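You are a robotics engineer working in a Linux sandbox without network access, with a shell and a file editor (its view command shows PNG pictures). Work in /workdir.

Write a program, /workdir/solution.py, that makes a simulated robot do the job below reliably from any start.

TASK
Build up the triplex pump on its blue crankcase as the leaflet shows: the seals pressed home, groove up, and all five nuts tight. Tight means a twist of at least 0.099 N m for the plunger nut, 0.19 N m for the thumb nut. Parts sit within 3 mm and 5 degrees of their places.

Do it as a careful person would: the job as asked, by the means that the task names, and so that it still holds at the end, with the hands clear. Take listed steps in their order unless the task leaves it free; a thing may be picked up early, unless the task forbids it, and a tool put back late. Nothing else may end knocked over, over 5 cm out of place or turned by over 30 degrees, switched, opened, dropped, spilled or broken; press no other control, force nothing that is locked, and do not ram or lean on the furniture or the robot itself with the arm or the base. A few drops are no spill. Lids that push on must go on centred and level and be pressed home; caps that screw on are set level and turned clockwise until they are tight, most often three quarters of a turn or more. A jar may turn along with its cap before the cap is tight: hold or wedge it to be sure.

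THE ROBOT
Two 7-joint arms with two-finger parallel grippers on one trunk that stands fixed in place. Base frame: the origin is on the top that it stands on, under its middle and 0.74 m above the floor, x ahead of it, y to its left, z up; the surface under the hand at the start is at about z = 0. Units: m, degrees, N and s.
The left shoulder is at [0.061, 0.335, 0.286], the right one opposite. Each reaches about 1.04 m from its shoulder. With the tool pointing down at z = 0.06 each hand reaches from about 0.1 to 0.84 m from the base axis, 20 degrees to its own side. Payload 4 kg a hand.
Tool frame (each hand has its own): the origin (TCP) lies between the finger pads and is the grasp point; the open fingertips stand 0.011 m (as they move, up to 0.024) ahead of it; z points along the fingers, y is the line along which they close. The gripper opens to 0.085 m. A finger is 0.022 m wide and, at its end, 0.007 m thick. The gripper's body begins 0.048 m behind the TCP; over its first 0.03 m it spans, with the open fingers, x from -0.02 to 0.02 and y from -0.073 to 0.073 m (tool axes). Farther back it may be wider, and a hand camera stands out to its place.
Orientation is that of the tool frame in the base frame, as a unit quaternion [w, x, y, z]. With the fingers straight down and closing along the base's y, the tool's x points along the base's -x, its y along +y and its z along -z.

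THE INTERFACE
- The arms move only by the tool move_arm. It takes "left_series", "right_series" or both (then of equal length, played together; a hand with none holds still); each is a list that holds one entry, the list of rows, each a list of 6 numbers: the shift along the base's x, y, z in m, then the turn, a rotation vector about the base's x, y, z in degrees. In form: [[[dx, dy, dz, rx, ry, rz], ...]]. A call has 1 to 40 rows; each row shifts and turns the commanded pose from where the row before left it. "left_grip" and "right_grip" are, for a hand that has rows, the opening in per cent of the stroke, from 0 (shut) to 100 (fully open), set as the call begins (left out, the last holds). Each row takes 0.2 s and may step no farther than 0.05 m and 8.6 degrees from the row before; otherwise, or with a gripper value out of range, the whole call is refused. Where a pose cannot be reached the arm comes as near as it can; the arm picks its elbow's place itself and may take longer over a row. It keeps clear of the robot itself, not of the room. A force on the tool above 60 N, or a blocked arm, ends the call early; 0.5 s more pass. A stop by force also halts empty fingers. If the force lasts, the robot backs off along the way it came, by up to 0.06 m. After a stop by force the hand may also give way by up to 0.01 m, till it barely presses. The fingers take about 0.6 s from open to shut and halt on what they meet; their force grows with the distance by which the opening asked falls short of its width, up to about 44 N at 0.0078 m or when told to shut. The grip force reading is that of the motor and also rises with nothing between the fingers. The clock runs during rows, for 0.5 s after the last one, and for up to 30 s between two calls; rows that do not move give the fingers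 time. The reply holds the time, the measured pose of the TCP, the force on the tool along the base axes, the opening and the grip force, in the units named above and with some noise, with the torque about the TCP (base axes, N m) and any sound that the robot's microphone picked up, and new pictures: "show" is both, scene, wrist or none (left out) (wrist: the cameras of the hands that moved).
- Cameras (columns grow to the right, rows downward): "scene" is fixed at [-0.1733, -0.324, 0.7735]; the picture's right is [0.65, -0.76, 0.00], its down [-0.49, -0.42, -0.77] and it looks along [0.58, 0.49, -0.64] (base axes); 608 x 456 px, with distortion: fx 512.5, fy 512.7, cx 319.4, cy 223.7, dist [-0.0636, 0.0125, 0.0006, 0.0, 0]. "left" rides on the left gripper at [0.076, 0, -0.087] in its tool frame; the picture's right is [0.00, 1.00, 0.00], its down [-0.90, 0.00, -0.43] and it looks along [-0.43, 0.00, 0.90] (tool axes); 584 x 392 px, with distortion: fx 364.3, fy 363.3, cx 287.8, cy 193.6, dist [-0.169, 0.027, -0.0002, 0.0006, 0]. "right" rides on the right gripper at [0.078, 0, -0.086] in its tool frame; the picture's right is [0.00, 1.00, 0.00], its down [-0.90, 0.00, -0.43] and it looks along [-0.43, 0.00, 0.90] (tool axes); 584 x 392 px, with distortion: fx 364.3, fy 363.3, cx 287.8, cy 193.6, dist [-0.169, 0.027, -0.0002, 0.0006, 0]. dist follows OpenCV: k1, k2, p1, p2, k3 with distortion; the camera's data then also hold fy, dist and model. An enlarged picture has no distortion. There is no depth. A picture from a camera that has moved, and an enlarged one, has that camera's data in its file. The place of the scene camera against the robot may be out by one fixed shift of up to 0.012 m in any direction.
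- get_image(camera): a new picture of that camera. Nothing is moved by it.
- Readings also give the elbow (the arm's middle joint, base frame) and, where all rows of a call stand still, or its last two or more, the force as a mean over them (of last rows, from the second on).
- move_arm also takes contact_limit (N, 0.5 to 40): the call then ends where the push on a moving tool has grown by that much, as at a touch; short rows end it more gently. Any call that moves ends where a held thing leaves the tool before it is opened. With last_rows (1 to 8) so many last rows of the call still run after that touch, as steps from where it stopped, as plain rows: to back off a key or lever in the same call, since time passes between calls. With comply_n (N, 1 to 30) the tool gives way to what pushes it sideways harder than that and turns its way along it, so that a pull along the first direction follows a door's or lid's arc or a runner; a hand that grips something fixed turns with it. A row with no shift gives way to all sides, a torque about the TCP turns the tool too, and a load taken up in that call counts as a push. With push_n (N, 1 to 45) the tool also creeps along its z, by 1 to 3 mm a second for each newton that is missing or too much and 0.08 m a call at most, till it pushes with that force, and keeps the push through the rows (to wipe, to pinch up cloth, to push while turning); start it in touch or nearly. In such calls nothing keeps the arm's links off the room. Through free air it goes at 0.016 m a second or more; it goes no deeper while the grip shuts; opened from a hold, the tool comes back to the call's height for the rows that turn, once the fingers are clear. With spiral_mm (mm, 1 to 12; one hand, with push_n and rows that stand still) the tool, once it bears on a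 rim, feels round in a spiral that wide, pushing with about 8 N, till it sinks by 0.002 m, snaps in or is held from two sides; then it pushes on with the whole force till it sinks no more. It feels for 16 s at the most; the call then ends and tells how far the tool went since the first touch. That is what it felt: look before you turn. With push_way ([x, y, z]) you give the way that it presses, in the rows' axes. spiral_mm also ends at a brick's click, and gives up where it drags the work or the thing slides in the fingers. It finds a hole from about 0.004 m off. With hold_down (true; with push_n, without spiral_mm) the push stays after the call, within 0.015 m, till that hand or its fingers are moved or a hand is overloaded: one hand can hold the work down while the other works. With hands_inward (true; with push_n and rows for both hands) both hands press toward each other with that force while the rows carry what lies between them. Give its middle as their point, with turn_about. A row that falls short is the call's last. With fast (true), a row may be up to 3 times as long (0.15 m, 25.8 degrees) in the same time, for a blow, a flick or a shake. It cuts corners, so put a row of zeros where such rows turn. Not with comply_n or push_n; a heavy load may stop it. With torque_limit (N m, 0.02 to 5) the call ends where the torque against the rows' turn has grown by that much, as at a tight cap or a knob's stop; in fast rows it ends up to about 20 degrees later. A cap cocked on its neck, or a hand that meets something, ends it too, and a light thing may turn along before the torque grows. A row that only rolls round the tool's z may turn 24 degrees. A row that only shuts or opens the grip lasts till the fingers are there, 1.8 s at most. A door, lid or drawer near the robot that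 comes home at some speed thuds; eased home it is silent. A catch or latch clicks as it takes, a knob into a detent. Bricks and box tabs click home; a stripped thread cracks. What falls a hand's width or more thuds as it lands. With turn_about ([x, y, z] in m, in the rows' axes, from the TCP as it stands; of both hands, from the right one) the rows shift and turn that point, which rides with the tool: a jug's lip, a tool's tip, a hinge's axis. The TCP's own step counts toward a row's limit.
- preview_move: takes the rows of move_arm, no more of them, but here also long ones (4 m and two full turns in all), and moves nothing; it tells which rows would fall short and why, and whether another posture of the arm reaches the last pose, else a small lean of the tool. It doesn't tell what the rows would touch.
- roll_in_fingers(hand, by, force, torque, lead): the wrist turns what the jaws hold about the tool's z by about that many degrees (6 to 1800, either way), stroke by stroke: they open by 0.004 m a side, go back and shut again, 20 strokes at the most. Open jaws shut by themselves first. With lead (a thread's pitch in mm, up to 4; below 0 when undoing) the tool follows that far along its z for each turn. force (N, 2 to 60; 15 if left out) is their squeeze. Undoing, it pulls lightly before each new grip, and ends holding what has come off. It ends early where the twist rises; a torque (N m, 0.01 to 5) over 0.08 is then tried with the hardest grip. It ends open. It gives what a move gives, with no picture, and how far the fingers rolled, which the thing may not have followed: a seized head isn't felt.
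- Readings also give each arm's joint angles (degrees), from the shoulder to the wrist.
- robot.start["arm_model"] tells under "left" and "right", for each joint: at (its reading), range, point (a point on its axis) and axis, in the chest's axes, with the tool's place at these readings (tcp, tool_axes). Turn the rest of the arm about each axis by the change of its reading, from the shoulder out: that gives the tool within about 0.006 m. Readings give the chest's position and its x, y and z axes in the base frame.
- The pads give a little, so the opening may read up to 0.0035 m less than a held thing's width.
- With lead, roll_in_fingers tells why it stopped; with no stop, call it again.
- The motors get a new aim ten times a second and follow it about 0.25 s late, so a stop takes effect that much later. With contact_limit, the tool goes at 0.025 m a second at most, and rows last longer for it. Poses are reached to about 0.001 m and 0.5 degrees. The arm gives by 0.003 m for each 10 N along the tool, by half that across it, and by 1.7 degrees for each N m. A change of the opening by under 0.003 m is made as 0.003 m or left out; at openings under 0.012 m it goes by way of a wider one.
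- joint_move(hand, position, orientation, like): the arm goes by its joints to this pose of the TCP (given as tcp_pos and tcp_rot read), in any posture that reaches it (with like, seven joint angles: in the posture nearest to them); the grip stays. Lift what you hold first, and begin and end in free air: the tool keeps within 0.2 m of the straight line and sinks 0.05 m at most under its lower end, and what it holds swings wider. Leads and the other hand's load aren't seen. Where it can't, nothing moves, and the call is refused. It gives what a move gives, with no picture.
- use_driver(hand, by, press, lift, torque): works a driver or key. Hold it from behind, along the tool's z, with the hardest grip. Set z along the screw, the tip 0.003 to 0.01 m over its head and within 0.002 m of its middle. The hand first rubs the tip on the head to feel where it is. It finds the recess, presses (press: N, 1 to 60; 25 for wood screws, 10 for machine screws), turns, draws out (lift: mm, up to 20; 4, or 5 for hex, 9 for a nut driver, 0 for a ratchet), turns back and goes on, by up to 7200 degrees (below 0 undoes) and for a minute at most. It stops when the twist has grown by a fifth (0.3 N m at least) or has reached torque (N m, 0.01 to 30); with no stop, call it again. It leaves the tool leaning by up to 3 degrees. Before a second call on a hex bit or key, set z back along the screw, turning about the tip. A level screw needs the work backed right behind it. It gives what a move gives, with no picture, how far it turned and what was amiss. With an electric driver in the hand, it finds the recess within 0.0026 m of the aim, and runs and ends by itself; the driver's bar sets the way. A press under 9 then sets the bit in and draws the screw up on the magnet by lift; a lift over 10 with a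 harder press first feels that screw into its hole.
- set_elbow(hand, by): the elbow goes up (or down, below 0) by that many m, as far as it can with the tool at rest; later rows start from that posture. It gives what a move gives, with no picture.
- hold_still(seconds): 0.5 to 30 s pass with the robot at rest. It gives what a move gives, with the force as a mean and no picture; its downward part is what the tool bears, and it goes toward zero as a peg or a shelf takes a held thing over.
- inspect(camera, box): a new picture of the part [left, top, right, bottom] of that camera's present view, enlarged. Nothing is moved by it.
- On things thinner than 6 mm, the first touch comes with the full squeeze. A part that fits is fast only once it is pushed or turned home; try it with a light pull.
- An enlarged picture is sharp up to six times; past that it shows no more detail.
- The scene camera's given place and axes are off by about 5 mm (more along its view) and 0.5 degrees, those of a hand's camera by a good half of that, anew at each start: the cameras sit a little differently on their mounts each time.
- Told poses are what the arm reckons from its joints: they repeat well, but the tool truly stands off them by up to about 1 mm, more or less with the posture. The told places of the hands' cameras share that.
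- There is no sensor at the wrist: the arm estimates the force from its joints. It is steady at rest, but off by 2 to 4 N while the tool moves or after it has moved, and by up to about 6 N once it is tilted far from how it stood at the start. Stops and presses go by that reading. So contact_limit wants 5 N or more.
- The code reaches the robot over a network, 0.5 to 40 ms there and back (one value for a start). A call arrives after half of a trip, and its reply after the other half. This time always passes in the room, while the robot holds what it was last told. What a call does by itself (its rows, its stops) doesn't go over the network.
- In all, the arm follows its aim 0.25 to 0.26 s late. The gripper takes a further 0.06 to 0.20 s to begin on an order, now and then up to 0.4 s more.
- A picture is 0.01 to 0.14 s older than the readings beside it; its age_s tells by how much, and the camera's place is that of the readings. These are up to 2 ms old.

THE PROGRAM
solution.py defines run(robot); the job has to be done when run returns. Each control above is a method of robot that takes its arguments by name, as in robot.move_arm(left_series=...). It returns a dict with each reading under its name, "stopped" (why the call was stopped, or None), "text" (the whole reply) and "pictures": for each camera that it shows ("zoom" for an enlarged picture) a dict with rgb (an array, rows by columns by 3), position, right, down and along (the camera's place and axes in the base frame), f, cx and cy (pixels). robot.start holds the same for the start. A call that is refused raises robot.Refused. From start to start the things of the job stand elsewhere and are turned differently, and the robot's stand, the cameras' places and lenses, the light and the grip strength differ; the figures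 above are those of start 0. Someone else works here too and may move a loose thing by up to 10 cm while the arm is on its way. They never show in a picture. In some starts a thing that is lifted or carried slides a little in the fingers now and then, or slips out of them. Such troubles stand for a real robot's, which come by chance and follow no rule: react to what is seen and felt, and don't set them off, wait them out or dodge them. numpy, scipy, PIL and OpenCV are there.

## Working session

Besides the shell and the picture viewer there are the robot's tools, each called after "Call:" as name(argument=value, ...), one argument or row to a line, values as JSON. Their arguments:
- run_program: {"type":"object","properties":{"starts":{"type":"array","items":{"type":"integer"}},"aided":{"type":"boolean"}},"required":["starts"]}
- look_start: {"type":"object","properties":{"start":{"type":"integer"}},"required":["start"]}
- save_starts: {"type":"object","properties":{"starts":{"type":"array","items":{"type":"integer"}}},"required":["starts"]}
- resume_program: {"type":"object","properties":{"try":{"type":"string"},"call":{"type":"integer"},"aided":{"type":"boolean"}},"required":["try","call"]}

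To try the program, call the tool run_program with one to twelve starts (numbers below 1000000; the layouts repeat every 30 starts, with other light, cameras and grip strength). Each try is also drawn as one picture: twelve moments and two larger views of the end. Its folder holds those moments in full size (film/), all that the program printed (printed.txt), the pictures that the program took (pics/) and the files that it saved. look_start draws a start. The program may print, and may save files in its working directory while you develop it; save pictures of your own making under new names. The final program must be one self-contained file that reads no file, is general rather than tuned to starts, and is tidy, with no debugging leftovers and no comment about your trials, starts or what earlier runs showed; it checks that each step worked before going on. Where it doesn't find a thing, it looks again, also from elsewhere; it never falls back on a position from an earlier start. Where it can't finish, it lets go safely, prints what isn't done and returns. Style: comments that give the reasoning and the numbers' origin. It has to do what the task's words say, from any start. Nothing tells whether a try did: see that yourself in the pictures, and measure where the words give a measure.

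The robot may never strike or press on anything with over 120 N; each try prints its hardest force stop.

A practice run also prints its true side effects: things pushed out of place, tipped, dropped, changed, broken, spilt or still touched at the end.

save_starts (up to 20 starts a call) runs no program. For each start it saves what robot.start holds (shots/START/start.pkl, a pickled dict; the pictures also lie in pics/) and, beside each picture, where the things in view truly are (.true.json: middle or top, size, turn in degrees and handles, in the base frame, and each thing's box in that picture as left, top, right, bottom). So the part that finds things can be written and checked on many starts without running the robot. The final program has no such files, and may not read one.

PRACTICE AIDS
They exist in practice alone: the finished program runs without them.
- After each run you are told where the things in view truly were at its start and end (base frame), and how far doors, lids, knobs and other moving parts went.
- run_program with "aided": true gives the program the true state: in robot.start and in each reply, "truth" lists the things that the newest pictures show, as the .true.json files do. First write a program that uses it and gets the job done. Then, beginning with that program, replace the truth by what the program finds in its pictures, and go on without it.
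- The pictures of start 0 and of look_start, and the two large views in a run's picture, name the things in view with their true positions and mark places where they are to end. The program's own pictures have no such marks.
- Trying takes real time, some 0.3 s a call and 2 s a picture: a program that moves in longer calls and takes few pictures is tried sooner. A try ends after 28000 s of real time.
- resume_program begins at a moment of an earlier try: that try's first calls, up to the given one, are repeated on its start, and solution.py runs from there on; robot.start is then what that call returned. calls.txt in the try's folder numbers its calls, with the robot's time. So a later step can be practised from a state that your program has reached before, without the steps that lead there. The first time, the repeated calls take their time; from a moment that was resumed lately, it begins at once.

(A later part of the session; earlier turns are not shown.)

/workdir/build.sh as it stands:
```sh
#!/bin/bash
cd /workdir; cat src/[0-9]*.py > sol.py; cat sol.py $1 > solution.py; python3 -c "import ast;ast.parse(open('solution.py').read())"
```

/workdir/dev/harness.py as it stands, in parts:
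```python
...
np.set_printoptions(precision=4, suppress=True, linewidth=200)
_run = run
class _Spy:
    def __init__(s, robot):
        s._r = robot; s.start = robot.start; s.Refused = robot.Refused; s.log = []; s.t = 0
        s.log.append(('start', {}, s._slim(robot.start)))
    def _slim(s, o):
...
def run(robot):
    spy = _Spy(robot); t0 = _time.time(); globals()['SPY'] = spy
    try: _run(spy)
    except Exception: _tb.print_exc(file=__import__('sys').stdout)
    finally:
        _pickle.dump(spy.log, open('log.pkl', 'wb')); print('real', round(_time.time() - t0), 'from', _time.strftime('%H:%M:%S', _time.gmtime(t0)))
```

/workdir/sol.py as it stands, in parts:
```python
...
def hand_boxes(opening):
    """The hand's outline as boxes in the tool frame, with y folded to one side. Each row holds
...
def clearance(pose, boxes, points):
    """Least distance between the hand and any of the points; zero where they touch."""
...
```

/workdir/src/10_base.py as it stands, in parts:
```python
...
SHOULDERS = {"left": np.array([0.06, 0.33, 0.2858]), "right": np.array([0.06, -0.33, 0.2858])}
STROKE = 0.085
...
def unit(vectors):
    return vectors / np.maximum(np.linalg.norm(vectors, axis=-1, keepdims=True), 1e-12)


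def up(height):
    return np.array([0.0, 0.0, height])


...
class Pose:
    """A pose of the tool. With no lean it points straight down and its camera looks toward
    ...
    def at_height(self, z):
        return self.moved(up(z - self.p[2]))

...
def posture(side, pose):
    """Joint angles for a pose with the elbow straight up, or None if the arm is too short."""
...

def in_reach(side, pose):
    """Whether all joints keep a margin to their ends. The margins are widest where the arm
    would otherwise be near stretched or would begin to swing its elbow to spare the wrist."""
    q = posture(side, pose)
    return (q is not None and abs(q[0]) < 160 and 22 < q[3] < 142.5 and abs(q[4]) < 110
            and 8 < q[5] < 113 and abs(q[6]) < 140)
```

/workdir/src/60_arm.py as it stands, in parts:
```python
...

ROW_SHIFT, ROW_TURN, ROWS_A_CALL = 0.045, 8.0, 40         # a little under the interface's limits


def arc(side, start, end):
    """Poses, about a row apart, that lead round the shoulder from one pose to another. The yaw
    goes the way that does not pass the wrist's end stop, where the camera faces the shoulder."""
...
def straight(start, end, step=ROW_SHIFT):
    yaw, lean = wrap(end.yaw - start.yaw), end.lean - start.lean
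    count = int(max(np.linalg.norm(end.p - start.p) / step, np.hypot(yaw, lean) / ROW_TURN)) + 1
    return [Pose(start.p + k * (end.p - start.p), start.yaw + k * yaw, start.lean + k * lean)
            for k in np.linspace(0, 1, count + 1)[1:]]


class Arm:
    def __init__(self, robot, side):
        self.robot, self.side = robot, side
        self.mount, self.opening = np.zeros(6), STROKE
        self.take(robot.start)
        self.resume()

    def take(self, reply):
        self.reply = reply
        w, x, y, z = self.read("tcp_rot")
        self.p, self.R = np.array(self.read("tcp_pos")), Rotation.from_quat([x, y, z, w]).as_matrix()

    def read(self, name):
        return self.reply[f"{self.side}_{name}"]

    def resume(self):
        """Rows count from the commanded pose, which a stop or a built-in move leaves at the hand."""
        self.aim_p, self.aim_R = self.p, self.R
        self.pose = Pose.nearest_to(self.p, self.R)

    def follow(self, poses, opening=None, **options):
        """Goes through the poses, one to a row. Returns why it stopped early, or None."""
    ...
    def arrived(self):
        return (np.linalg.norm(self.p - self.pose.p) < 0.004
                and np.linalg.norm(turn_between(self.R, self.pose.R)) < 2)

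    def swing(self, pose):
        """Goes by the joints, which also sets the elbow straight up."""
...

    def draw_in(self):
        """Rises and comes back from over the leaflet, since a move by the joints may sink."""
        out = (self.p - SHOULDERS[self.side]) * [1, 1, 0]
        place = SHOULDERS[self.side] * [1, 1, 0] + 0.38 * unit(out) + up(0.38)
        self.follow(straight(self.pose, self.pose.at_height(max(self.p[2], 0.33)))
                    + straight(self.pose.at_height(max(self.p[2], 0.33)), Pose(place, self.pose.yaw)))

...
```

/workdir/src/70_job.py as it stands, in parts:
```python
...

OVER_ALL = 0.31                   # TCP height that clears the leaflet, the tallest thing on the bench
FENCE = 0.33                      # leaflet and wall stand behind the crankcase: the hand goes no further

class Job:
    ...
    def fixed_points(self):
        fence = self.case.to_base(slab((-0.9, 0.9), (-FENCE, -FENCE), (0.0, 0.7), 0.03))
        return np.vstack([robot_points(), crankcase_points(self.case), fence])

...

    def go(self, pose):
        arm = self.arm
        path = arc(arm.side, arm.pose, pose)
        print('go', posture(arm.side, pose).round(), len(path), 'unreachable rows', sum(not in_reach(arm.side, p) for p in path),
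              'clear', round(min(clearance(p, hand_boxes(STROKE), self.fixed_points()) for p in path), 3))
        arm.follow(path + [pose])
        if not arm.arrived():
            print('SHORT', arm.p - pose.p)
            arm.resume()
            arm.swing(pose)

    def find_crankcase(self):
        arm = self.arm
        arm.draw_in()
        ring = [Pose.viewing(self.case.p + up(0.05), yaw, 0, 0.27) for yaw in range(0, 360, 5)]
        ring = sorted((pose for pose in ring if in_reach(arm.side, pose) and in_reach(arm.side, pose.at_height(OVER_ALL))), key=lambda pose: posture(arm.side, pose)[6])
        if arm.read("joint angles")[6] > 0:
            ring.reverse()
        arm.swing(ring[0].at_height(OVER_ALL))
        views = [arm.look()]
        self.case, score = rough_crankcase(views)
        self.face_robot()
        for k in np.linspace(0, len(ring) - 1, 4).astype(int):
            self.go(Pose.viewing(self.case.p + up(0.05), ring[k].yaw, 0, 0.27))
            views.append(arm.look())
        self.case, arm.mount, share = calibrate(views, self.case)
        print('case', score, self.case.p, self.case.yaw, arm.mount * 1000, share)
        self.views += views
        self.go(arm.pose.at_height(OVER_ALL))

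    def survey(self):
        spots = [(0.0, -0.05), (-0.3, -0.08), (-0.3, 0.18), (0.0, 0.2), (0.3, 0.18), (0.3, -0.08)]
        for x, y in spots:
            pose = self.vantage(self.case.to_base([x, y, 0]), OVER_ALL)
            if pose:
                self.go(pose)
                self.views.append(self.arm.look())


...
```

View /workdir/view/a.png

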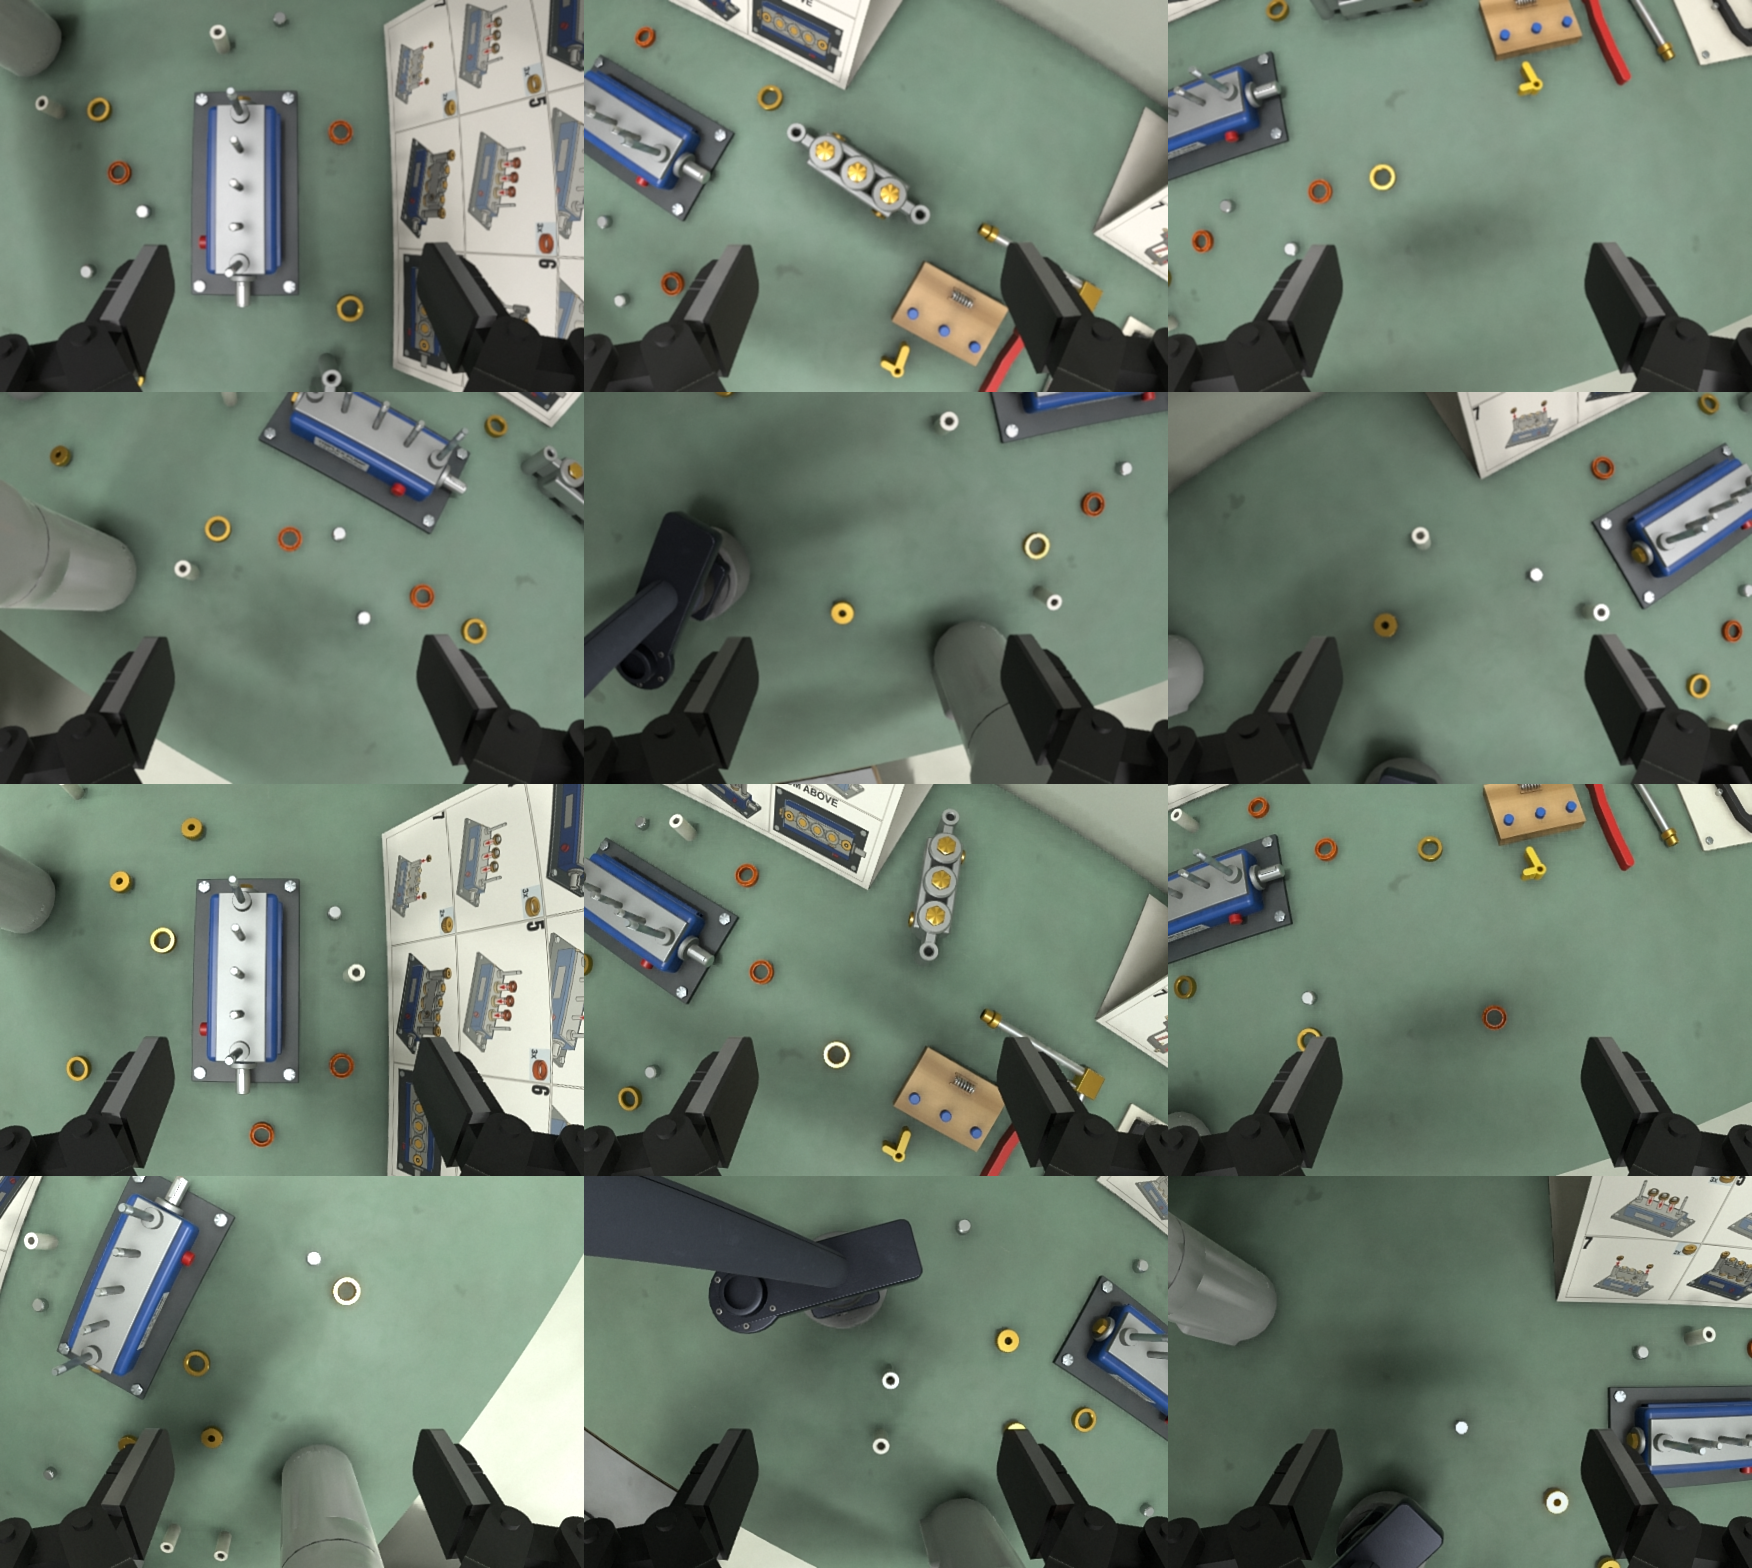

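View /workdir/runs/010_start16/film.png

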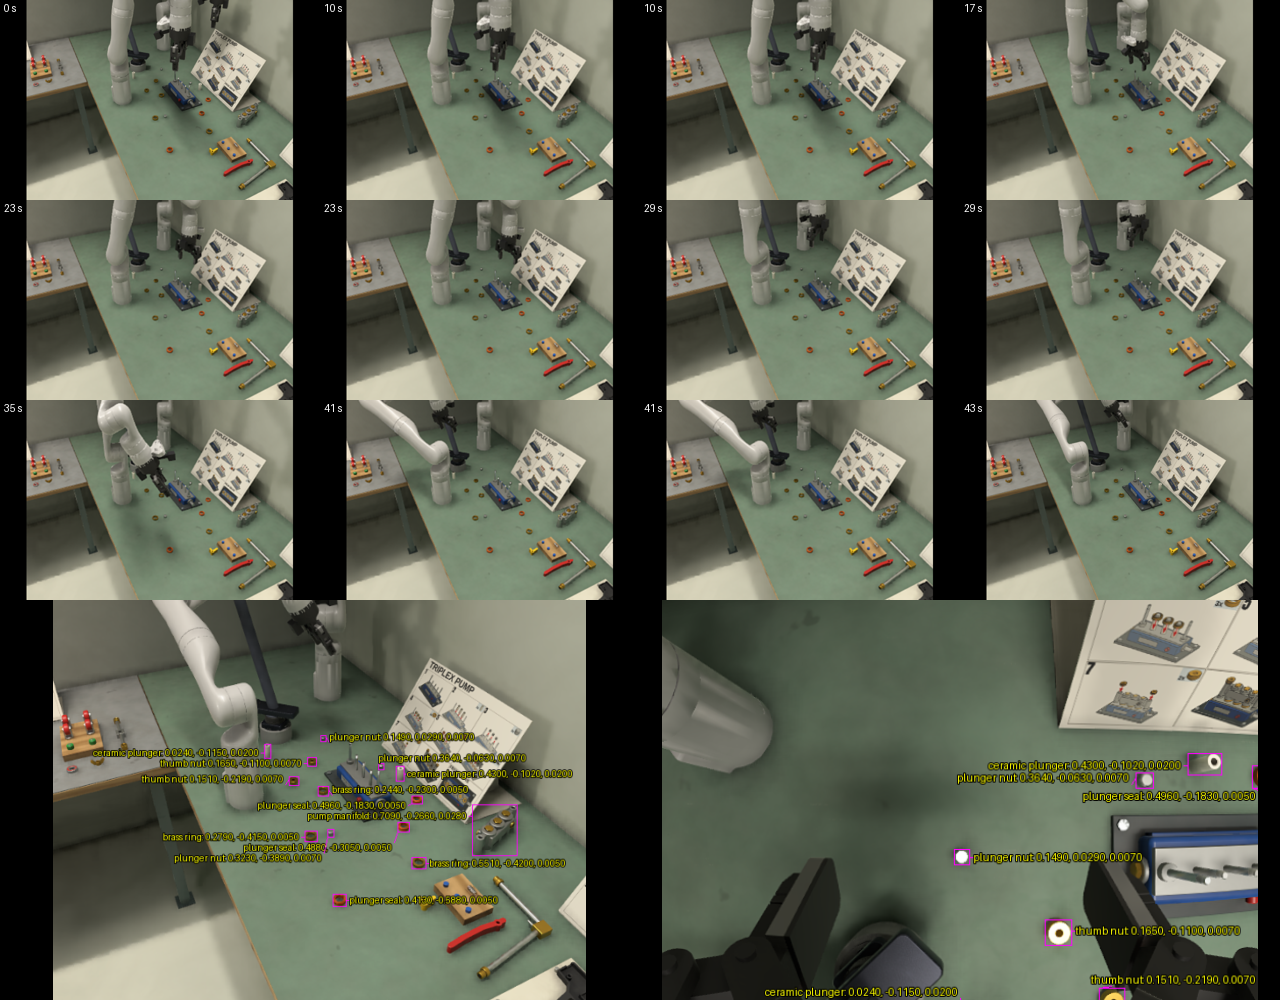

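```bash
cd /workdir && python3 - <<'EOF'
p='src/10_base.py';s=open(p).read()
i=s.index('def in_reach')
s=s[:i]+'''def in_reach(side, pose, slack=0.0):
    """Whether all joints keep a margin to their ends. The margins are widest where the arm
    would be near stretched, lean over backward, or swing its elbow to spare the wrist; poses
    that are only passed through may use up a share `slack` of them."""
    q = posture(side, pose)
    low = np.array([-160, -12, 0, 22, -110, 8, -140]) - slack * np.array([5, 15, 0, 6, 30, 8, 20])
    high = np.array([160, 110, 0, 142.5, 110, 110, 140]) + slack * np.array([5, 0, 0, 1, 30, 4, 20])
    return q is not None and bool(np.all((low <= q) & (q <= high)))
'''
open(p,'w').write(s)

p='src/60_arm.py';s=open(p).read()
s=s.replace('''class Arm:
''','''def route(side, start, goal, boxes, points):
    """Legs of a way between two poses that is in reach and keeps clear, or None. It goes up,
    across and down: as low as it can, and by a detour round the shoulder only if it must."""
    def room(pose):
        return clearance(pose, boxes, points)

    def detour(pose, height, radius):
        out = (pose.p - SHOULDERS[side]) * [1, 1, 0]
        return Pose(SHOULDERS[side] * [1, 1, 0] + radius * unit(out) + up(height), pose.yaw)

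    def passable(leg, margin):
        return all(in_reach(side, pose, 1.0) and room(pose) >= margin for pose in leg)

    lowest = max(start.p[2], goal.p[2])
    rising, sinking = (min(WAY_MARGIN, 0.6 * room(pose)) for pose in (start, goal))
    for radius in (None, 0.34, 0.28, 0.45):
        for height in [lowest] + [z for z in WAY_HEIGHTS if z > lowest + 0.01]:
            first, last = start.at_height(height), goal.at_height(height)
            stops = [first, last] if radius is None else [first, detour(first, height, radius),
                                                          detour(last, height, radius), last]
            legs = [straight(start, first), *(arc(side, a, b) for a, b in zip(stops, stops[1:])), straight(last, goal)]
            margins = [rising, *[min(WAY_MARGIN, 0.8 * room(first), 0.8 * room(last))] * (len(legs) - 2), sinking]
            if all(map(passable, legs, margins)) and (height > 0.3 or min(room(first), room(last)) > 0.008):
                return legs
    return None


class Arm:
''')
s=s.replace('''# a little under the interface's limits
''','''# a little under the interface's limits
OVER_ALL = 0.31                   # TCP height that clears the leaflet, the tallest thing on the bench
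WAY_HEIGHTS = (0.13, 0.19, 0.25, OVER_ALL)
WAY_MARGIN = 0.02                 # the arm follows late, and so cuts its curves by about half of this
''')
s=s.replace('''    def draw_in(self):''','''    def lift_elbow(self):
        """Turning the tool lets the elbow sag sideways; the reach is reckoned with it upright."""
        if abs(self.read("joint angles")[2]) > 35:
            self.take(self.robot.set_elbow(hand=self.side, by=0.3))

    def draw_in(self):''')
open(p,'w').write(s)

p='src/70_job.py';s=open(p).read()
s=s.replace("OVER_ALL = 0.31                   # TCP height that clears the leaflet, the tallest thing on the bench\n","")
i=s.index('    def go(self');j=s.index('    def find_crankcase')
s=s[:i]+'''    def go(self, pose):
        arm = self.arm
        arm.lift_elbow()
        legs = route(arm.side, arm.pose, pose, hand_boxes(STROKE), self.fixed_points())
        print('go', posture(arm.side, pose).round(), legs and [len(leg) for leg in legs])
        if legs is None:
            return
        arm.follow([p for leg in legs for p in leg] + [pose])
        if not arm.arrived():
            print('SHORT', arm.p - pose.p)
            arm.resume()
            arm.swing(pose)

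'''+s[j:]
s=s.replace("spots = [(0.0, -0.05), (-0.3, -0.08), (-0.3, 0.18), (0.0, 0.2), (0.3, 0.18), (0.3, -0.08)]","spots = [(-0.3, -0.1), (-0.3, 0.17), (0.0, 0.2), (0.3, 0.17), (0.3, -0.1), (0.0, -0.1)]")
s=s.replace("        self.go(arm.pose.at_height(OVER_ALL))\n","")
open(p,'w').write(s)

p='dev/harness.py';s=open(p).read()
s=s.replace("_run = run\n","_run = run\n_say = print; _out = open('debug.txt', 'w')\ndef print(*a, **k):\n    _say(*a, file=_out, flush=True)\n")
s=s.replace("except Exception: _tb.print_exc(file=__import__('sys').stdout)","except Exception: print(_tb.format_exc()); _say(_tb.format_exc()[-600:])")
open(p,'w').write(s)
EOF
./build.sh dev/harness.py
```

```text
(no output)
```

Call:
run_program(
  starts=[0,2,3,4,5,6,7,8,9,10,12,16],
  aided=true,
)

```text
start 0: the program ran to its end; ended at 46 s after 27 calls; force stops 0; side effects: none; picture: runs/011_start0/film.png
truly, at the start (base frame, m): ceramic plunger middle [0.279, 0.363, 0.02], turned 40.0 degrees; brass ring middle [0.251, -0.075, 0.005], turned 85.0 degrees; ceramic plunger middle [0.233, 0.307, 0.02], turned -107.0 degrees; brass ring middle [0.231, 0.149, 0.005], turned 119.0 degrees; ceramic plunger middle [0.386, 0.409, 0.02], turned -109.0 degrees; brass ring middle [0.479, 0.114, 0.005], turned 120.0 degrees; pump manifold middle [0.419, -0.087, 0.028], turned 81.0 degrees; plunger nut middle [0.368, 0.367, 0.007], turned 133.0 degrees; plunger seal middle [0.304, -0.054, 0.005], turned 49.0 degrees; plunger nut middle [0.299, 0.431, 0.007], turned 80.0 degrees; plunger seal middle [0.491, 0.198, 0.005], turned -47.0 degrees; plunger nut middle [0.479, 0.311, 0.007], turned -132.0 degrees; plunger seal middle [0.343, -0.185, 0.005], turned -57.0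 degrees; thumb nut middle [0.472, 0.45, 0.007], turned -107.0 degrees; leaflet middle [0.629, 0.17, 0.133], turned -90.0 degrees; push pin middle [0.347, -0.235, 0.016], turned -90.0 degrees
truly, at the end (base frame, m): ceramic plunger middle [0.279, 0.363, 0.02], turned 40.0 degrees; brass ring middle [0.251, -0.075, 0.005], turned 85.0 degrees; ceramic plunger middle [0.233, 0.307, 0.02], turned -107.0 degrees; brass ring middle [0.231, 0.149, 0.005], turned 119.0 degrees; ceramic plunger middle [0.386, 0.409, 0.02], turned -109.0 degrees; brass ring middle [0.479, 0.114, 0.005], turned 120.0 degrees; pump manifold middle [0.419, -0.087, 0.028], turned 81.0 degrees; plunger nut middle [0.368, 0.367, 0.007], turned 133.0 degrees; plunger seal middle [0.304, -0.054, 0.005], turned 49.0 degrees; plunger nut middle [0.299, 0.431, 0.007], turned 80.0 degrees; plunger seal middle [0.491, 0.198, 0.005], turned -47.0 degrees; plunger nut middle [0.479, 0.311, 0.007], turned -132.0 degrees; plunger seal middle [0.343, -0.185, 0.005], turned -57.0 degrees; thumb nut middle [0.472, 0.45, 0.007], turned -107.0 degrees; leaflet middle [0.629, 0.17, 0.133], turned -90.0 degrees

start 2: the program ran to its end; ended at 44 s after 24 calls; force stops 0; side effects: none; picture: runs/011_start2/film.png
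truly, at the start (base frame, m): ceramic plunger middle [0.202, 0.291, 0.02], turned 4.0 degrees; brass ring middle [0.147, 0.388, 0.005], turned 155.0 degrees; ceramic plunger middle [0.188, 0.457, 0.02], turned -116.0 degrees; brass ring middle [0.391, -0.035, 0.005], turned -47.0 degrees; ceramic plunger middle [0.283, 0.429, 0.02], turned -1.0 degrees; brass ring middle [0.122, 0.021, 0.005], turned -131.0 degrees; pump manifold middle [0.33, 0.046, 0.028], turned -177.0 degrees; plunger nut middle [0.416, 0.325, 0.007], turned -96.0 degrees; plunger seal middle [0.393, 0.438, 0.005], turned 106.0 degrees; plunger nut middle [0.209, 0.369, 0.007], turned 57.0 degrees; plunger seal middle [0.207, 0.067, 0.005], turned 67.0 degrees; plunger nut middle [0.406, 0.622, 0.007], turned 161.0 degrees; plunger seal middle [0.114, 0.186, 0.005], turned 104.0 degrees; thumb nut middle [0.271, 0.52, 0.007], turned -94.0 degrees; push pin middle [0.297, -0.135, 0.016], turned -90.0 degrees; trigger spring middle [0.337, -0.175, 0.025], turned -90.0 degrees
truly, at the end (base frame, m): ceramic plunger middle [0.202, 0.291, 0.02], turned 4.0 degrees; brass ring middle [0.147, 0.388, 0.005], turned 155.0 degrees; ceramic plunger middle [0.188, 0.457, 0.02], turned -116.0 degrees; brass ring middle [0.391, -0.035, 0.005], turned -47.0 degrees; ceramic plunger middle [0.283, 0.429, 0.02], turned -1.0 degrees; brass ring middle [0.122, 0.021, 0.005], turned -131.0 degrees; pump manifold middle [0.33, 0.046, 0.028], turned -177.0 degrees; plunger nut middle [0.416, 0.325, 0.007], turned -96.0 degrees; plunger seal middle [0.393, 0.438, 0.005], turned 106.0 degrees; plunger nut middle [0.209, 0.369, 0.007], turned 57.0 degrees; plunger seal middle [0.207, 0.067, 0.005], turned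 67.0 degrees; plunger nut middle [0.406, 0.622, 0.007], turned 161.0 degrees; plunger seal middle [0.114, 0.186, 0.005], turned 104.0 degrees; thumb nut middle [0.271, 0.52, 0.007], turned -94.0 degrees; leaflet middle [0.576, 0.284, 0.133], turned -90.0 degrees

start 3: the program ran to its end; ended at 50 s after 29 calls; force stops 0; side effects: none; picture: runs/011_start3/film.png
truly, at the start (base frame, m): ceramic plunger middle [0.252, 0.379, 0.02], turned 130.0 degrees; brass ring middle [0.515, -0.043, 0.005], turned 34.0 degrees; ceramic plunger middle [0.432, 0.257, 0.02], turned 31.0 degrees; brass ring middle [0.322, 0.017, 0.005], turned 119.0 degrees; ceramic plunger middle [0.466, 0.455, 0.02], turned 15.0 degrees; pump manifold middle [0.44, -0.02, 0.028], turned -90.0 degrees; plunger nut middle [0.254, 0.27, 0.007], turned -13.0 degrees; plunger seal middle [0.25, 0.079, 0.005], turned 144.0 degrees; plunger nut middle [0.16, 0.36, 0.007], turned -37.0 degrees; plunger seal middle [0.225, 0.191, 0.005], turned -178.0 degrees; plunger nut middle [0.4, 0.441, 0.007], turned -97.0 degrees; plunger seal middle [0.476, 0.221, 0.005], turned -172.0 degrees; thumb nut middle [0.437, 0.391, 0.007], turned -89.0 degrees; thumb nut middle [0.13, 0.408, 0.007], turned -76.0 degrees; push pin middle [0.347, -0.185, 0.016], turned -90.0 degrees; trigger spring middle [0.387, -0.225, 0.025], turned -90.0 degrees
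truly, at the end (base frame, m): ceramic plunger middle [0.252, 0.379, 0.02], turned 130.0 degrees; brass ring middle [0.515, -0.043, 0.005], turned 34.0 degrees; ceramic plunger middle [0.432, 0.257, 0.02], turned 31.0 degrees; brass ring middle [0.322, 0.017, 0.005], turned 119.0 degrees; ceramic plunger middle [0.466, 0.455, 0.02], turned 15.0 degrees; brass ring middle [0.227, -0.063, 0.005], turned 98.0 degrees; pump manifold middle [0.44, -0.02, 0.028], turned -90.0 degrees; plunger nut middle [0.254, 0.27, 0.007], turned -13.0 degrees; plunger seal middle [0.25, 0.079, 0.005], turned 144.0 degrees; plunger nut middle [0.16, 0.36, 0.007], turned -37.0 degrees; plunger seal middle [0.225, 0.191, 0.005], turned -178.0 degrees; plunger nut middle [0.4, 0.441, 0.007], turned -97.0 degrees; plunger seal middle [0.476, 0.221, 0.005], turned -172.0 degrees; thumb nut middle [0.437, 0.391, 0.007], turned -89.0 degrees; thumb nut middle [0.13, 0.408, 0.007], turned -76.0 degrees; leaflet middle [0.629, 0.22, 0.133], turned -90.0 degrees

start 4: the program ran to its end; ended at 54 s after 29 calls; force stops 0; side effects: none; picture: runs/011_start4/film.png
truly, at the start (base frame, m): ceramic plunger middle [0.171, -0.36, 0.02], turned -25.0 degrees; brass ring middle [0.598, -0.273, 0.005], turned -108.0 degrees; ceramic plunger middle [0.269, -0.155, 0.02], turned 111.0 degrees; brass ring middle [0.477, -0.517, 0.005], turned -90.0 degrees; ceramic plunger middle [0.299, 0.056, 0.02], turned -75.0 degrees; brass ring middle [0.215, -0.319, 0.005], turned 0.0 degrees; pump manifold middle [0.676, -0.395, 0.028], turned -49.0 degrees; plunger nut middle [0.35, -0.464, 0.007], turned -121.0 degrees; plunger seal middle [0.293, -0.353, 0.005], turned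 113.0 degrees; plunger nut middle [0.294, -0.08, 0.007], turned 130.0 degrees; plunger seal middle [0.426, -0.459, 0.005], turned -59.0 degrees; plunger nut middle [0.35, -0.363, 0.007], turned 173.0 degrees; plunger seal middle [0.448, -0.133, 0.005], turned -32.0 degrees; thumb nut middle [0.195, 0.071, 0.007], turned -156.0 degrees; leaflet middle [0.607, -0.072, 0.133], turned -45.0 degrees; safety catch middle [0.665, -0.605, 0.01], turned -45.0 degrees
truly, at the end (base frame, m): ceramic plunger middle [0.171, -0.36, 0.02], turned -25.0 degrees; brass ring middle [0.598, -0.273, 0.005], turned -108.0 degrees; ceramic plunger middle [0.269, -0.155, 0.02], turned 111.0 degrees; brass ring middle [0.477, -0.517, 0.005], turned -90.0 degrees; ceramic plunger middle [0.299, 0.056, 0.02], turned -75.0 degrees; brass ring middle [0.215, -0.319, 0.005], turned 0.0 degrees; pump manifold middle [0.676, -0.395, 0.028], turned -49.0 degrees; plunger nut middle [0.35, -0.464, 0.007], turned -121.0 degrees; plunger seal middle [0.293, -0.353, 0.005], turned 113.0 degrees; plunger nut middle [0.294, -0.08, 0.007], turned 130.0 degrees; plunger seal middle [0.426, -0.459, 0.005], turned -59.0 degrees; plunger nut middle [0.35, -0.363, 0.007], turned 173.0 degrees; plunger seal middle [0.448, -0.133, 0.005], turned -32.0 degrees; thumb nut middle [0.195, 0.071, 0.007], turned -156.0 degrees; leaflet middle [0.607, -0.072, 0.133], turned -45.0 degrees

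start 5: the program ran to its end; ended at 54 s after 27 calls; force stops 0; side effects: none; picture: runs/011_start5/film.png
truly, at the start (base frame, m): ceramic plunger middle [0.587, 0.425, 0.02], turned 148.0 degrees; brass ring middle [0.251, 0.086, 0.005], turned -126.0 degrees; ceramic plunger middle [0.159, 0.406, 0.02], turned 125.0 degrees; brass ring middle [0.279, -0.085, 0.005], turned 4.0 degrees; ceramic plunger middle [0.413, 0.359, 0.02], turned 136.0 degrees; brass ring middle [0.362, -0.028, 0.005], turned -64.0 degrees; pump manifold middle [0.473, -0.023, 0.028], turned 90.0 degrees; plunger nut middle [0.485, 0.283, 0.007], turned 103.0 degrees; plunger seal middle [0.227, -0.005, 0.005], turned -102.0 degrees; plunger nut middle [0.247, 0.316, 0.007], turned -166.0 degrees; plunger seal middle [0.478, 0.114, 0.005], turned -130.0 degrees; plunger nut middle [0.209, 0.152, 0.007], turned -149.0 degrees; plunger seal middle [0.199, -0.121, 0.005], turned -123.0 degrees; thumb nut middle [0.263, 0.413, 0.007], turned -14.0 degrees; thumb nut middle [0.169, 0.264, 0.007], turned -9.0 degrees; push pin middle [0.347, -0.235, 0.016], turned -90.0 degrees
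truly, at the end (base frame, m): ceramic plunger middle [0.587, 0.425, 0.02], turned 148.0 degrees; brass ring middle [0.251, 0.086, 0.005], turned -126.0 degrees; ceramic plunger middle [0.159, 0.406, 0.02], turned 125.0 degrees; brass ring middle [0.279, -0.085, 0.005], turned 4.0 degrees; ceramic plunger middle [0.413, 0.359, 0.02], turned 136.0 degrees; brass ring middle [0.362, -0.028, 0.005], turned -64.0 degrees; pump manifold middle [0.473, -0.023, 0.028], turned 90.0 degrees; plunger nut middle [0.485, 0.283, 0.007], turned 103.0 degrees; plunger seal middle [0.227, -0.005, 0.005], turned -102.0 degrees; plunger nut middle [0.247, 0.316, 0.007], turned -166.0 degrees; plunger seal middle [0.478, 0.114, 0.005], turned -130.0 degrees; plunger nut middle [0.209, 0.152, 0.007], turned -149.0 degrees; plunger seal middle [0.199, -0.121, 0.005], turned -123.0 degrees; thumb nut middle [0.263, 0.413, 0.007], turned -14.0 degrees; thumb nut middle [0.169, 0.264, 0.007], turned -9.0 degrees; leaflet middle [0.632, 0.174, 0.133], turned -90.0 degrees

start 6: the program ran to its end; ended at 48 s after 26 calls; force stops 0; side effects: none; picture: runs/011_start6/film.png
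truly, at the start (base frame, m): ceramic plunger middle [0.457, 0.219, 0.02], turned 1.0 degrees; brass ring middle [0.227, 0.054, 0.005], turned 129.0 degrees; ceramic plunger middle [0.499, 0.245, 0.02], turned -170.0 degrees; brass ring middle [0.289, -0.097, 0.005], turned 163.0 degrees; ceramic plunger middle [0.305, 0.53, 0.02], turned -20.0 degrees; brass ring middle [0.359, -0.071, 0.005], turned 45.0 degrees; pump manifold middle [0.541, -0.085, 0.028], turned 0.0 degrees; plunger nut middle [0.481, 0.008, 0.007], turned -69.0 degrees; plunger seal middle [0.468, 0.341, 0.005], turned 124.0 degrees; plunger nut middle [0.141, 0.267, 0.007], turned -24.0 degrees; plunger seal middle [0.182, 0.182, 0.005], turned -41.0 degrees; plunger nut middle [0.159, 0.449, 0.007], turned 66.0 degrees; plunger seal middle [0.391, -0.174, 0.005], turned 172.0 degrees; thumb nut middle [0.296, 0.446, 0.007], turned -94.0 degrees; thumb nut middle [0.397, 0.365, 0.007], turned 135.0 degrees; push pin middle [0.347, -0.235, 0.016], turned -90.0 degrees
truly, at the end (base frame, m): ceramic plunger middle [0.457, 0.219, 0.02], turned 1.0 degrees; brass ring middle [0.227, 0.054, 0.005], turned 129.0 degrees; ceramic plunger middle [0.499, 0.245, 0.02], turned -170.0 degrees; brass ring middle [0.289, -0.097, 0.005], turned 163.0 degrees; ceramic plunger middle [0.305, 0.53, 0.02], turned -20.0 degrees; brass ring middle [0.359, -0.071, 0.005], turned 45.0 degrees; pump manifold middle [0.541, -0.085, 0.028], turned 0.0 degrees; plunger nut middle [0.481, 0.008, 0.007], turned -69.0 degrees; plunger seal middle [0.468, 0.341, 0.005], turned 124.0 degrees; plunger nut middle [0.141, 0.267, 0.007], turned -24.0 degrees; plunger seal middle [0.182, 0.182, 0.005], turned -41.0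 degrees; plunger nut middle [0.159, 0.449, 0.007], turned 66.0 degrees; plunger seal middle [0.391, -0.174, 0.005], turned 172.0 degrees; thumb nut middle [0.296, 0.446, 0.007], turned -94.0 degrees; thumb nut middle [0.397, 0.365, 0.007], turned 135.0 degrees; leaflet middle [0.629, 0.17, 0.133], turned -90.0 degrees

start 7: the program ran to its end; ended at 49 s after 26 calls; force stops 0; side effects: none; picture: runs/011_start7/film.png
truly, at the start (base frame, m): ceramic plunger middle [0.242, 0.337, 0.02], turned -73.0 degrees; brass ring middle [0.261, -0.027, 0.005], turned 118.0 degrees; ceramic plunger middle [0.479, 0.309, 0.02], turned 175.0 degrees; brass ring middle [0.2, -0.087, 0.005], turned 52.0 degrees; ceramic plunger middle [0.234, 0.56, 0.02], turned -45.0 degrees; brass ring middle [0.196, 0.043, 0.005], turned 4.0 degrees; pump manifold middle [0.42, -0.11, 0.028], turned -107.0 degrees; plunger nut middle [0.322, 0.333, 0.007], turned -106.0 degrees; plunger seal middle [0.504, -0.026, 0.005], turned 93.0 degrees; plunger nut middle [0.498, 0.238, 0.007], turned 18.0 degrees; plunger seal middle [0.257, 0.187, 0.005], turned -14.0 degrees; plunger nut middle [0.489, 0.368, 0.007], turned 59.0 degrees; plunger seal middle [0.337, -0.113, 0.005], turned -160.0 degrees; thumb nut middle [0.429, 0.026, 0.007], turned 134.0 degrees; thumb nut middle [0.436, 0.479, 0.007], turned 36.0 degrees; push pin middle [0.347, -0.235, 0.016], turned -90.0 degrees
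truly, at the end (base frame, m): ceramic plunger middle [0.242, 0.337, 0.02], turned -73.0 degrees; brass ring middle [0.261, -0.027, 0.005], turned 118.0 degrees; ceramic plunger middle [0.479, 0.309, 0.02], turned 175.0 degrees; brass ring middle [0.2, -0.087, 0.005], turned 52.0 degrees; ceramic plunger middle [0.234, 0.56, 0.02], turned -45.0 degrees; brass ring middle [0.196, 0.043, 0.005], turned 4.0 degrees; pump manifold middle [0.42, -0.11, 0.028], turned -107.0 degrees; plunger nut middle [0.322, 0.333, 0.007], turned -106.0 degrees; plunger seal middle [0.504, -0.026, 0.005], turned 93.0 degrees; plunger nut middle [0.498, 0.238, 0.007], turned 18.0 degrees; plunger seal middle [0.257, 0.187, 0.005], turned -14.0 degrees; plunger nut middle [0.489, 0.368, 0.007], turned 59.0 degrees; plunger seal middle [0.337, -0.113, 0.005], turned -160.0 degrees; thumb nut middle [0.429, 0.026, 0.007], turned 134.0 degrees; thumb nut middle [0.436, 0.479, 0.007], turned 36.0 degrees; leaflet middle [0.629, 0.17, 0.133], turned -90.0 degrees

start 8: the program ran to its end; ended at 51 s after 27 calls; force stops 0; side effects: none; picture: runs/011_start8/film.png
truly, at the start (base frame, m): ceramic plunger middle [0.566, -0.35, 0.02], turned 115.0 degrees; brass ring middle [0.722, -0.368, 0.005], turned 17.0 degrees; brass ring middle [0.275, -0.393, 0.005], turned -131.0 degrees; ceramic plunger middle [0.311, -0.233, 0.02], turned 116.0 degrees; brass ring middle [0.384, -0.37, 0.005], turned -165.0 degrees; pump manifold middle [0.524, -0.139, 0.028], turned -60.0 degrees; plunger nut middle [0.248, -0.221, 0.007], turned 13.0 degrees; plunger seal middle [0.698, -0.415, 0.005], turned -135.0 degrees; plunger nut middle [0.398, -0.006, 0.007], turned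 -118.0 degrees; plunger seal middle [0.609, -0.459, 0.005], turned 14.0 degrees; plunger seal middle [0.495, -0.346, 0.005], turned -46.0 degrees; thumb nut middle [0.225, -0.088, 0.007], turned -154.0 degrees; thumb nut middle [0.356, -0.277, 0.007], turned 48.0 degrees; leaflet middle [0.607, -0.001, 0.133], turned -45.0 degrees; push pin middle [0.694, -0.486, 0.016], turned -45.0 degrees; safety catch middle [0.665, -0.535, 0.01], turned -45.0 degrees
truly, at the end (base frame, m): ceramic plunger middle [0.566, -0.35, 0.02], turned 115.0 degrees; brass ring middle [0.722, -0.368, 0.005], turned 17.0 degrees; ceramic plunger middle [0.306, -0.026, 0.02], turned 39.0 degrees; brass ring middle [0.275, -0.393, 0.005], turned -131.0 degrees; ceramic plunger middle [0.311, -0.233, 0.02], turned 116.0 degrees; brass ring middle [0.384, -0.37, 0.005], turned -165.0 degrees; pump manifold middle [0.524, -0.139, 0.028], turned -60.0 degrees; plunger nut middle [0.248, -0.221, 0.007], turned 13.0 degrees; plunger seal middle [0.698, -0.415, 0.005], turned -135.0 degrees; plunger nut middle [0.398, -0.006, 0.007], turned -118.0 degrees; plunger seal middle [0.609, -0.459, 0.005], turned 14.0 degrees; plunger nut middle [0.375, 0.127, 0.007], turned -137.0 degrees; plunger seal middle [0.495, -0.346, 0.005], turned -46.0 degrees; thumb nut middle [0.225, -0.088, 0.007], turned -154.0 degrees; thumb nut middle [0.356, -0.277, 0.007], turned 48.0 degrees; leaflet middle [0.607, -0.001, 0.133], turned -45.0 degrees

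start 9: the program ran to its end; ended at 51 s after 29 calls; force stops 0; side effects: none; picture: runs/011_start9/film.png
truly, at the start (base frame, m): ceramic plunger middle [0.286, 0.365, 0.02], turned -131.0 degrees; brass ring middle [0.256, 0.178, 0.005], turned 60.0 degrees; ceramic plunger middle [0.203, 0.064, 0.02], turned 114.0 degrees; brass ring middle [0.235, -0.092, 0.005], turned 24.0 degrees; ceramic plunger middle [0.234, 0.261, 0.02], turned 65.0 degrees; brass ring middle [0.134, 0.031, 0.005], turned -104.0 degrees; pump manifold middle [0.474, 0.0, 0.028], turned 86.0 degrees; plunger nut middle [0.202, 0.374, 0.007], turned 23.0 degrees; plunger seal middle [0.389, -0.027, 0.005], turned 120.0 degrees; plunger nut middle [0.217, 0.109, 0.007], turned 8.0 degrees; plunger seal middle [0.289, 0.005, 0.005], turned -127.0 degrees; plunger nut middle [0.419, 0.472, 0.007], turned -130.0 degrees; plunger seal middle [0.368, -0.082, 0.005], turned 85.0 degrees; thumb nut middle [0.174, 0.322, 0.007], turned 28.0 degrees; thumb nut middle [0.478, 0.236, 0.007], turned -166.0 degrees; push pin middle [0.347, -0.235, 0.016], turned -90.0 degrees
truly, at the end (base frame, m): ceramic plunger middle [0.286, 0.365, 0.02], turned -131.0 degrees; brass ring middle [0.256, 0.178, 0.005], turned 60.0 degrees; ceramic plunger middle [0.203, 0.064, 0.02], turned 114.0 degrees; brass ring middle [0.235, -0.092, 0.005], turned 24.0 degrees; ceramic plunger middle [0.234, 0.261, 0.02], turned 65.0 degrees; brass ring middle [0.134, 0.031, 0.005], turned -104.0 degrees; pump manifold middle [0.474, 0.0, 0.028], turned 86.0 degrees; plunger nut middle [0.202, 0.374, 0.007], turned 23.0 degrees; plunger seal middle [0.389, -0.027, 0.005], turned 120.0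 degrees; plunger nut middle [0.217, 0.109, 0.007], turned 8.0 degrees; plunger seal middle [0.289, 0.005, 0.005], turned -127.0 degrees; plunger nut middle [0.419, 0.472, 0.007], turned -130.0 degrees; plunger seal middle [0.368, -0.082, 0.005], turned 85.0 degrees; thumb nut middle [0.174, 0.322, 0.007], turned 28.0 degrees; thumb nut middle [0.478, 0.236, 0.007], turned -166.0 degrees; leaflet middle [0.621, 0.157, 0.133], turned -90.0 degrees

start 10: the program ran to its end; ended at 55 s after 29 calls; force stops 0; side effects: none; picture: runs/011_start10/film.png
truly, at the start (base frame, m): ceramic plunger middle [0.259, 0.234, 0.02], turned -33.0 degrees; brass ring middle [0.476, 0.094, 0.005], turned 57.0 degrees; ceramic plunger middle [0.425, 0.412, 0.02], turned -137.0 degrees; brass ring middle [0.267, 0.312, 0.005], turned 49.0 degrees; ceramic plunger middle [0.179, 0.217, 0.02], turned -121.0 degrees; brass ring middle [0.47, 0.152, 0.005], turned -36.0 degrees; pump manifold middle [0.482, -0.12, 0.028], turned -177.0 degrees; plunger nut middle [0.19, 0.365, 0.007], turned 52.0 degrees; plunger seal middle [0.347, 0.022, 0.005], turned -13.0 degrees; plunger nut middle [0.433, 0.488, 0.007], turned -26.0 degrees; plunger seal middle [0.398, 0.052, 0.005], turned -8.0 degrees; plunger nut middle [0.238, 0.379, 0.007], turned 3.0 degrees; plunger seal middle [0.24, 0.044, 0.005], turned 154.0 degrees; thumb nut middle [0.325, 0.448, 0.007], turned 93.0 degrees; thumb nut middle [0.283, 0.378, 0.007], turned 124.0 degrees; leaflet middle [0.629, 0.22, 0.133], turned -90.0 degrees
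truly, at the end (base frame, m): ceramic plunger middle [0.259, 0.234, 0.02], turned -33.0 degrees; brass ring middle [0.476, 0.094, 0.005], turned 57.0 degrees; ceramic plunger middle [0.425, 0.412, 0.02], turned -137.0 degrees; brass ring middle [0.267, 0.312, 0.005], turned 49.0 degrees; ceramic plunger middle [0.179, 0.217, 0.02], turned -121.0 degrees; brass ring middle [0.47, 0.152, 0.005], turned -36.0 degrees; pump manifold middle [0.482, -0.12, 0.028], turned -177.0 degrees; plunger nut middle [0.19, 0.365, 0.007], turned 52.0 degrees; plunger seal middle [0.347, 0.022, 0.005], turned -13.0 degrees; plunger nut middle [0.433, 0.488, 0.007], turned -26.0 degrees; plunger seal middle [0.398, 0.052, 0.005], turned -8.0 degrees; plunger nut middle [0.238, 0.379, 0.007], turned 3.0 degrees; plunger seal middle [0.24, 0.044, 0.005], turned 154.0 degrees; thumb nut middle [0.325, 0.448, 0.007], turned 93.0 degrees; thumb nut middle [0.283, 0.378, 0.007], turned 124.0 degrees; leaflet middle [0.629, 0.22, 0.133], turned -90.0 degrees

start 12: the program ran to its end; ended at 50 s after 27 calls; force stops 0; side effects: none; picture: runs/011_start12/film.png
truly, at the start (base frame, m): ceramic plunger middle [0.153, 0.017, 0.02], turned -61.0 degrees; brass ring middle [0.599, -0.227, 0.005], turned 137.0 degrees; ceramic plunger middle [0.425, -0.338, 0.02], turned -139.0 degrees; brass ring middle [0.442, -0.055, 0.005], turned 63.0 degrees; ceramic plunger middle [0.233, -0.132, 0.02], turned 31.0 degrees; brass ring middle [0.448, -0.527, 0.005], turned 118.0 degrees; pump manifold middle [0.627, -0.346, 0.028], turned -44.0 degrees; plunger nut middle [0.334, -0.296, 0.007], turned -26.0 degrees; plunger seal middle [0.552, -0.422, 0.005], turned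 32.0 degrees; plunger nut middle [0.491, -0.084, 0.007], turned -112.0 degrees; plunger seal middle [0.463, -0.624, 0.005], turned -150.0 degrees; plunger nut middle [0.304, -0.031, 0.007], turned 112.0 degrees; plunger seal middle [0.357, -0.371, 0.005], turned -140.0 degrees; thumb nut middle [0.33, 0.06, 0.007], turned 0.0 degrees; thumb nut middle [0.38, -0.037, 0.007], turned -159.0 degrees; leaflet middle [0.611, -0.008, 0.133], turned -46.0 degrees
truly, at the end (base frame, m): ceramic plunger middle [0.153, 0.017, 0.02], turned -61.0 degrees; brass ring middle [0.599, -0.227, 0.005], turned 137.0 degrees; ceramic plunger middle [0.425, -0.338, 0.02], turned -139.0 degrees; brass ring middle [0.442, -0.055, 0.005], turned 63.0 degrees; ceramic plunger middle [0.233, -0.132, 0.02], turned 31.0 degrees; brass ring middle [0.448, -0.527, 0.005], turned 118.0 degrees; pump manifold middle [0.627, -0.346, 0.028], turned -44.0 degrees; plunger nut middle [0.334, -0.296, 0.007], turned -26.0 degrees; plunger seal middle [0.552, -0.422, 0.005], turned 32.0 degrees; plunger nut middle [0.491, -0.084, 0.007], turned -112.0 degrees; plunger seal middle [0.463, -0.624, 0.005], turned -150.0 degrees; plunger nut middle [0.304, -0.031, 0.007], turned 112.0 degrees; plunger seal middle [0.357, -0.371, 0.005], turned -140.0 degrees; thumb nut middle [0.33, 0.06, 0.007], turned 0.0 degrees; thumb nut middle [0.38, -0.037, 0.007], turned -159.0 degrees; leaflet middle [0.611, -0.008, 0.133], turned -46.0 degrees

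start 16: the program ran to its end; ended at 50 s after 28 calls; force stops 0; side effects: none; picture: runs/011_start16/film.png
truly, at the start (base frame, m): brass ring middle [0.279, -0.415, 0.005], turned -140.0 degrees; ceramic plunger middle [0.024, -0.115, 0.02], turned 176.0 degrees; brass ring middle [0.244, -0.23, 0.005], turned -40.0 degrees; ceramic plunger middle [0.43, -0.102, 0.02], turned -86.0 degrees; brass ring middle [0.551, -0.42, 0.005], turned -139.0 degrees; pump manifold middle [0.709, -0.266, 0.028], turned -115.0 degrees; plunger nut middle [0.149, 0.029, 0.007], turned 69.0 degrees; plunger seal middle [0.488, -0.305, 0.005], turned 167.0 degrees; plunger nut middle [0.323, -0.389, 0.007], turned 127.0 degrees; plunger seal middle [0.496, -0.183, 0.005], turned -108.0 degrees; plunger nut middle [0.364, -0.063, 0.007], turned -150.0 degrees; plunger seal middle [0.413, -0.588, 0.005], turned 140.0 degrees; thumb nut middle [0.165, -0.11, 0.007], turned 19.0 degrees; thumb nut middle [0.151, -0.219, 0.007], turned -37.0 degrees; leaflet middle [0.552, -0.025, 0.133], turned -45.0 degrees; safety catch middle [0.594, -0.535, 0.01], turned -45.0 degrees
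truly, at the end (base frame, m): brass ring middle [0.279, -0.415, 0.005], turned -140.0 degrees; ceramic plunger middle [0.024, -0.115, 0.02], turned 176.0 degrees; brass ring middle [0.244, -0.23, 0.005], turned -40.0 degrees; ceramic plunger middle [0.43, -0.102, 0.02], turned -86.0 degrees; brass ring middle [0.551, -0.42, 0.005], turned -139.0 degrees; pump manifold middle [0.709, -0.266, 0.028], turned -115.0 degrees; plunger nut middle [0.149, 0.029, 0.007], turned 69.0 degrees; plunger seal middle [0.488, -0.305, 0.005], turned 167.0 degrees; plunger nut middle [0.323, -0.389, 0.007], turned 127.0 degrees; plunger seal middle [0.496, -0.183, 0.005], turned -108.0 degrees; plunger nut middle [0.364, -0.063, 0.007], turned -150.0 degrees; plunger seal middle [0.413, -0.588, 0.005], turned 140.0 degrees; thumb nut middle [0.165, -0.11, 0.007], turned 19.0 degrees; thumb nut middle [0.151, -0.219, 0.007], turned -37.0 degrees; leaflet middle [0.552, -0.025, 0.133], turned -45.0 degrees
```

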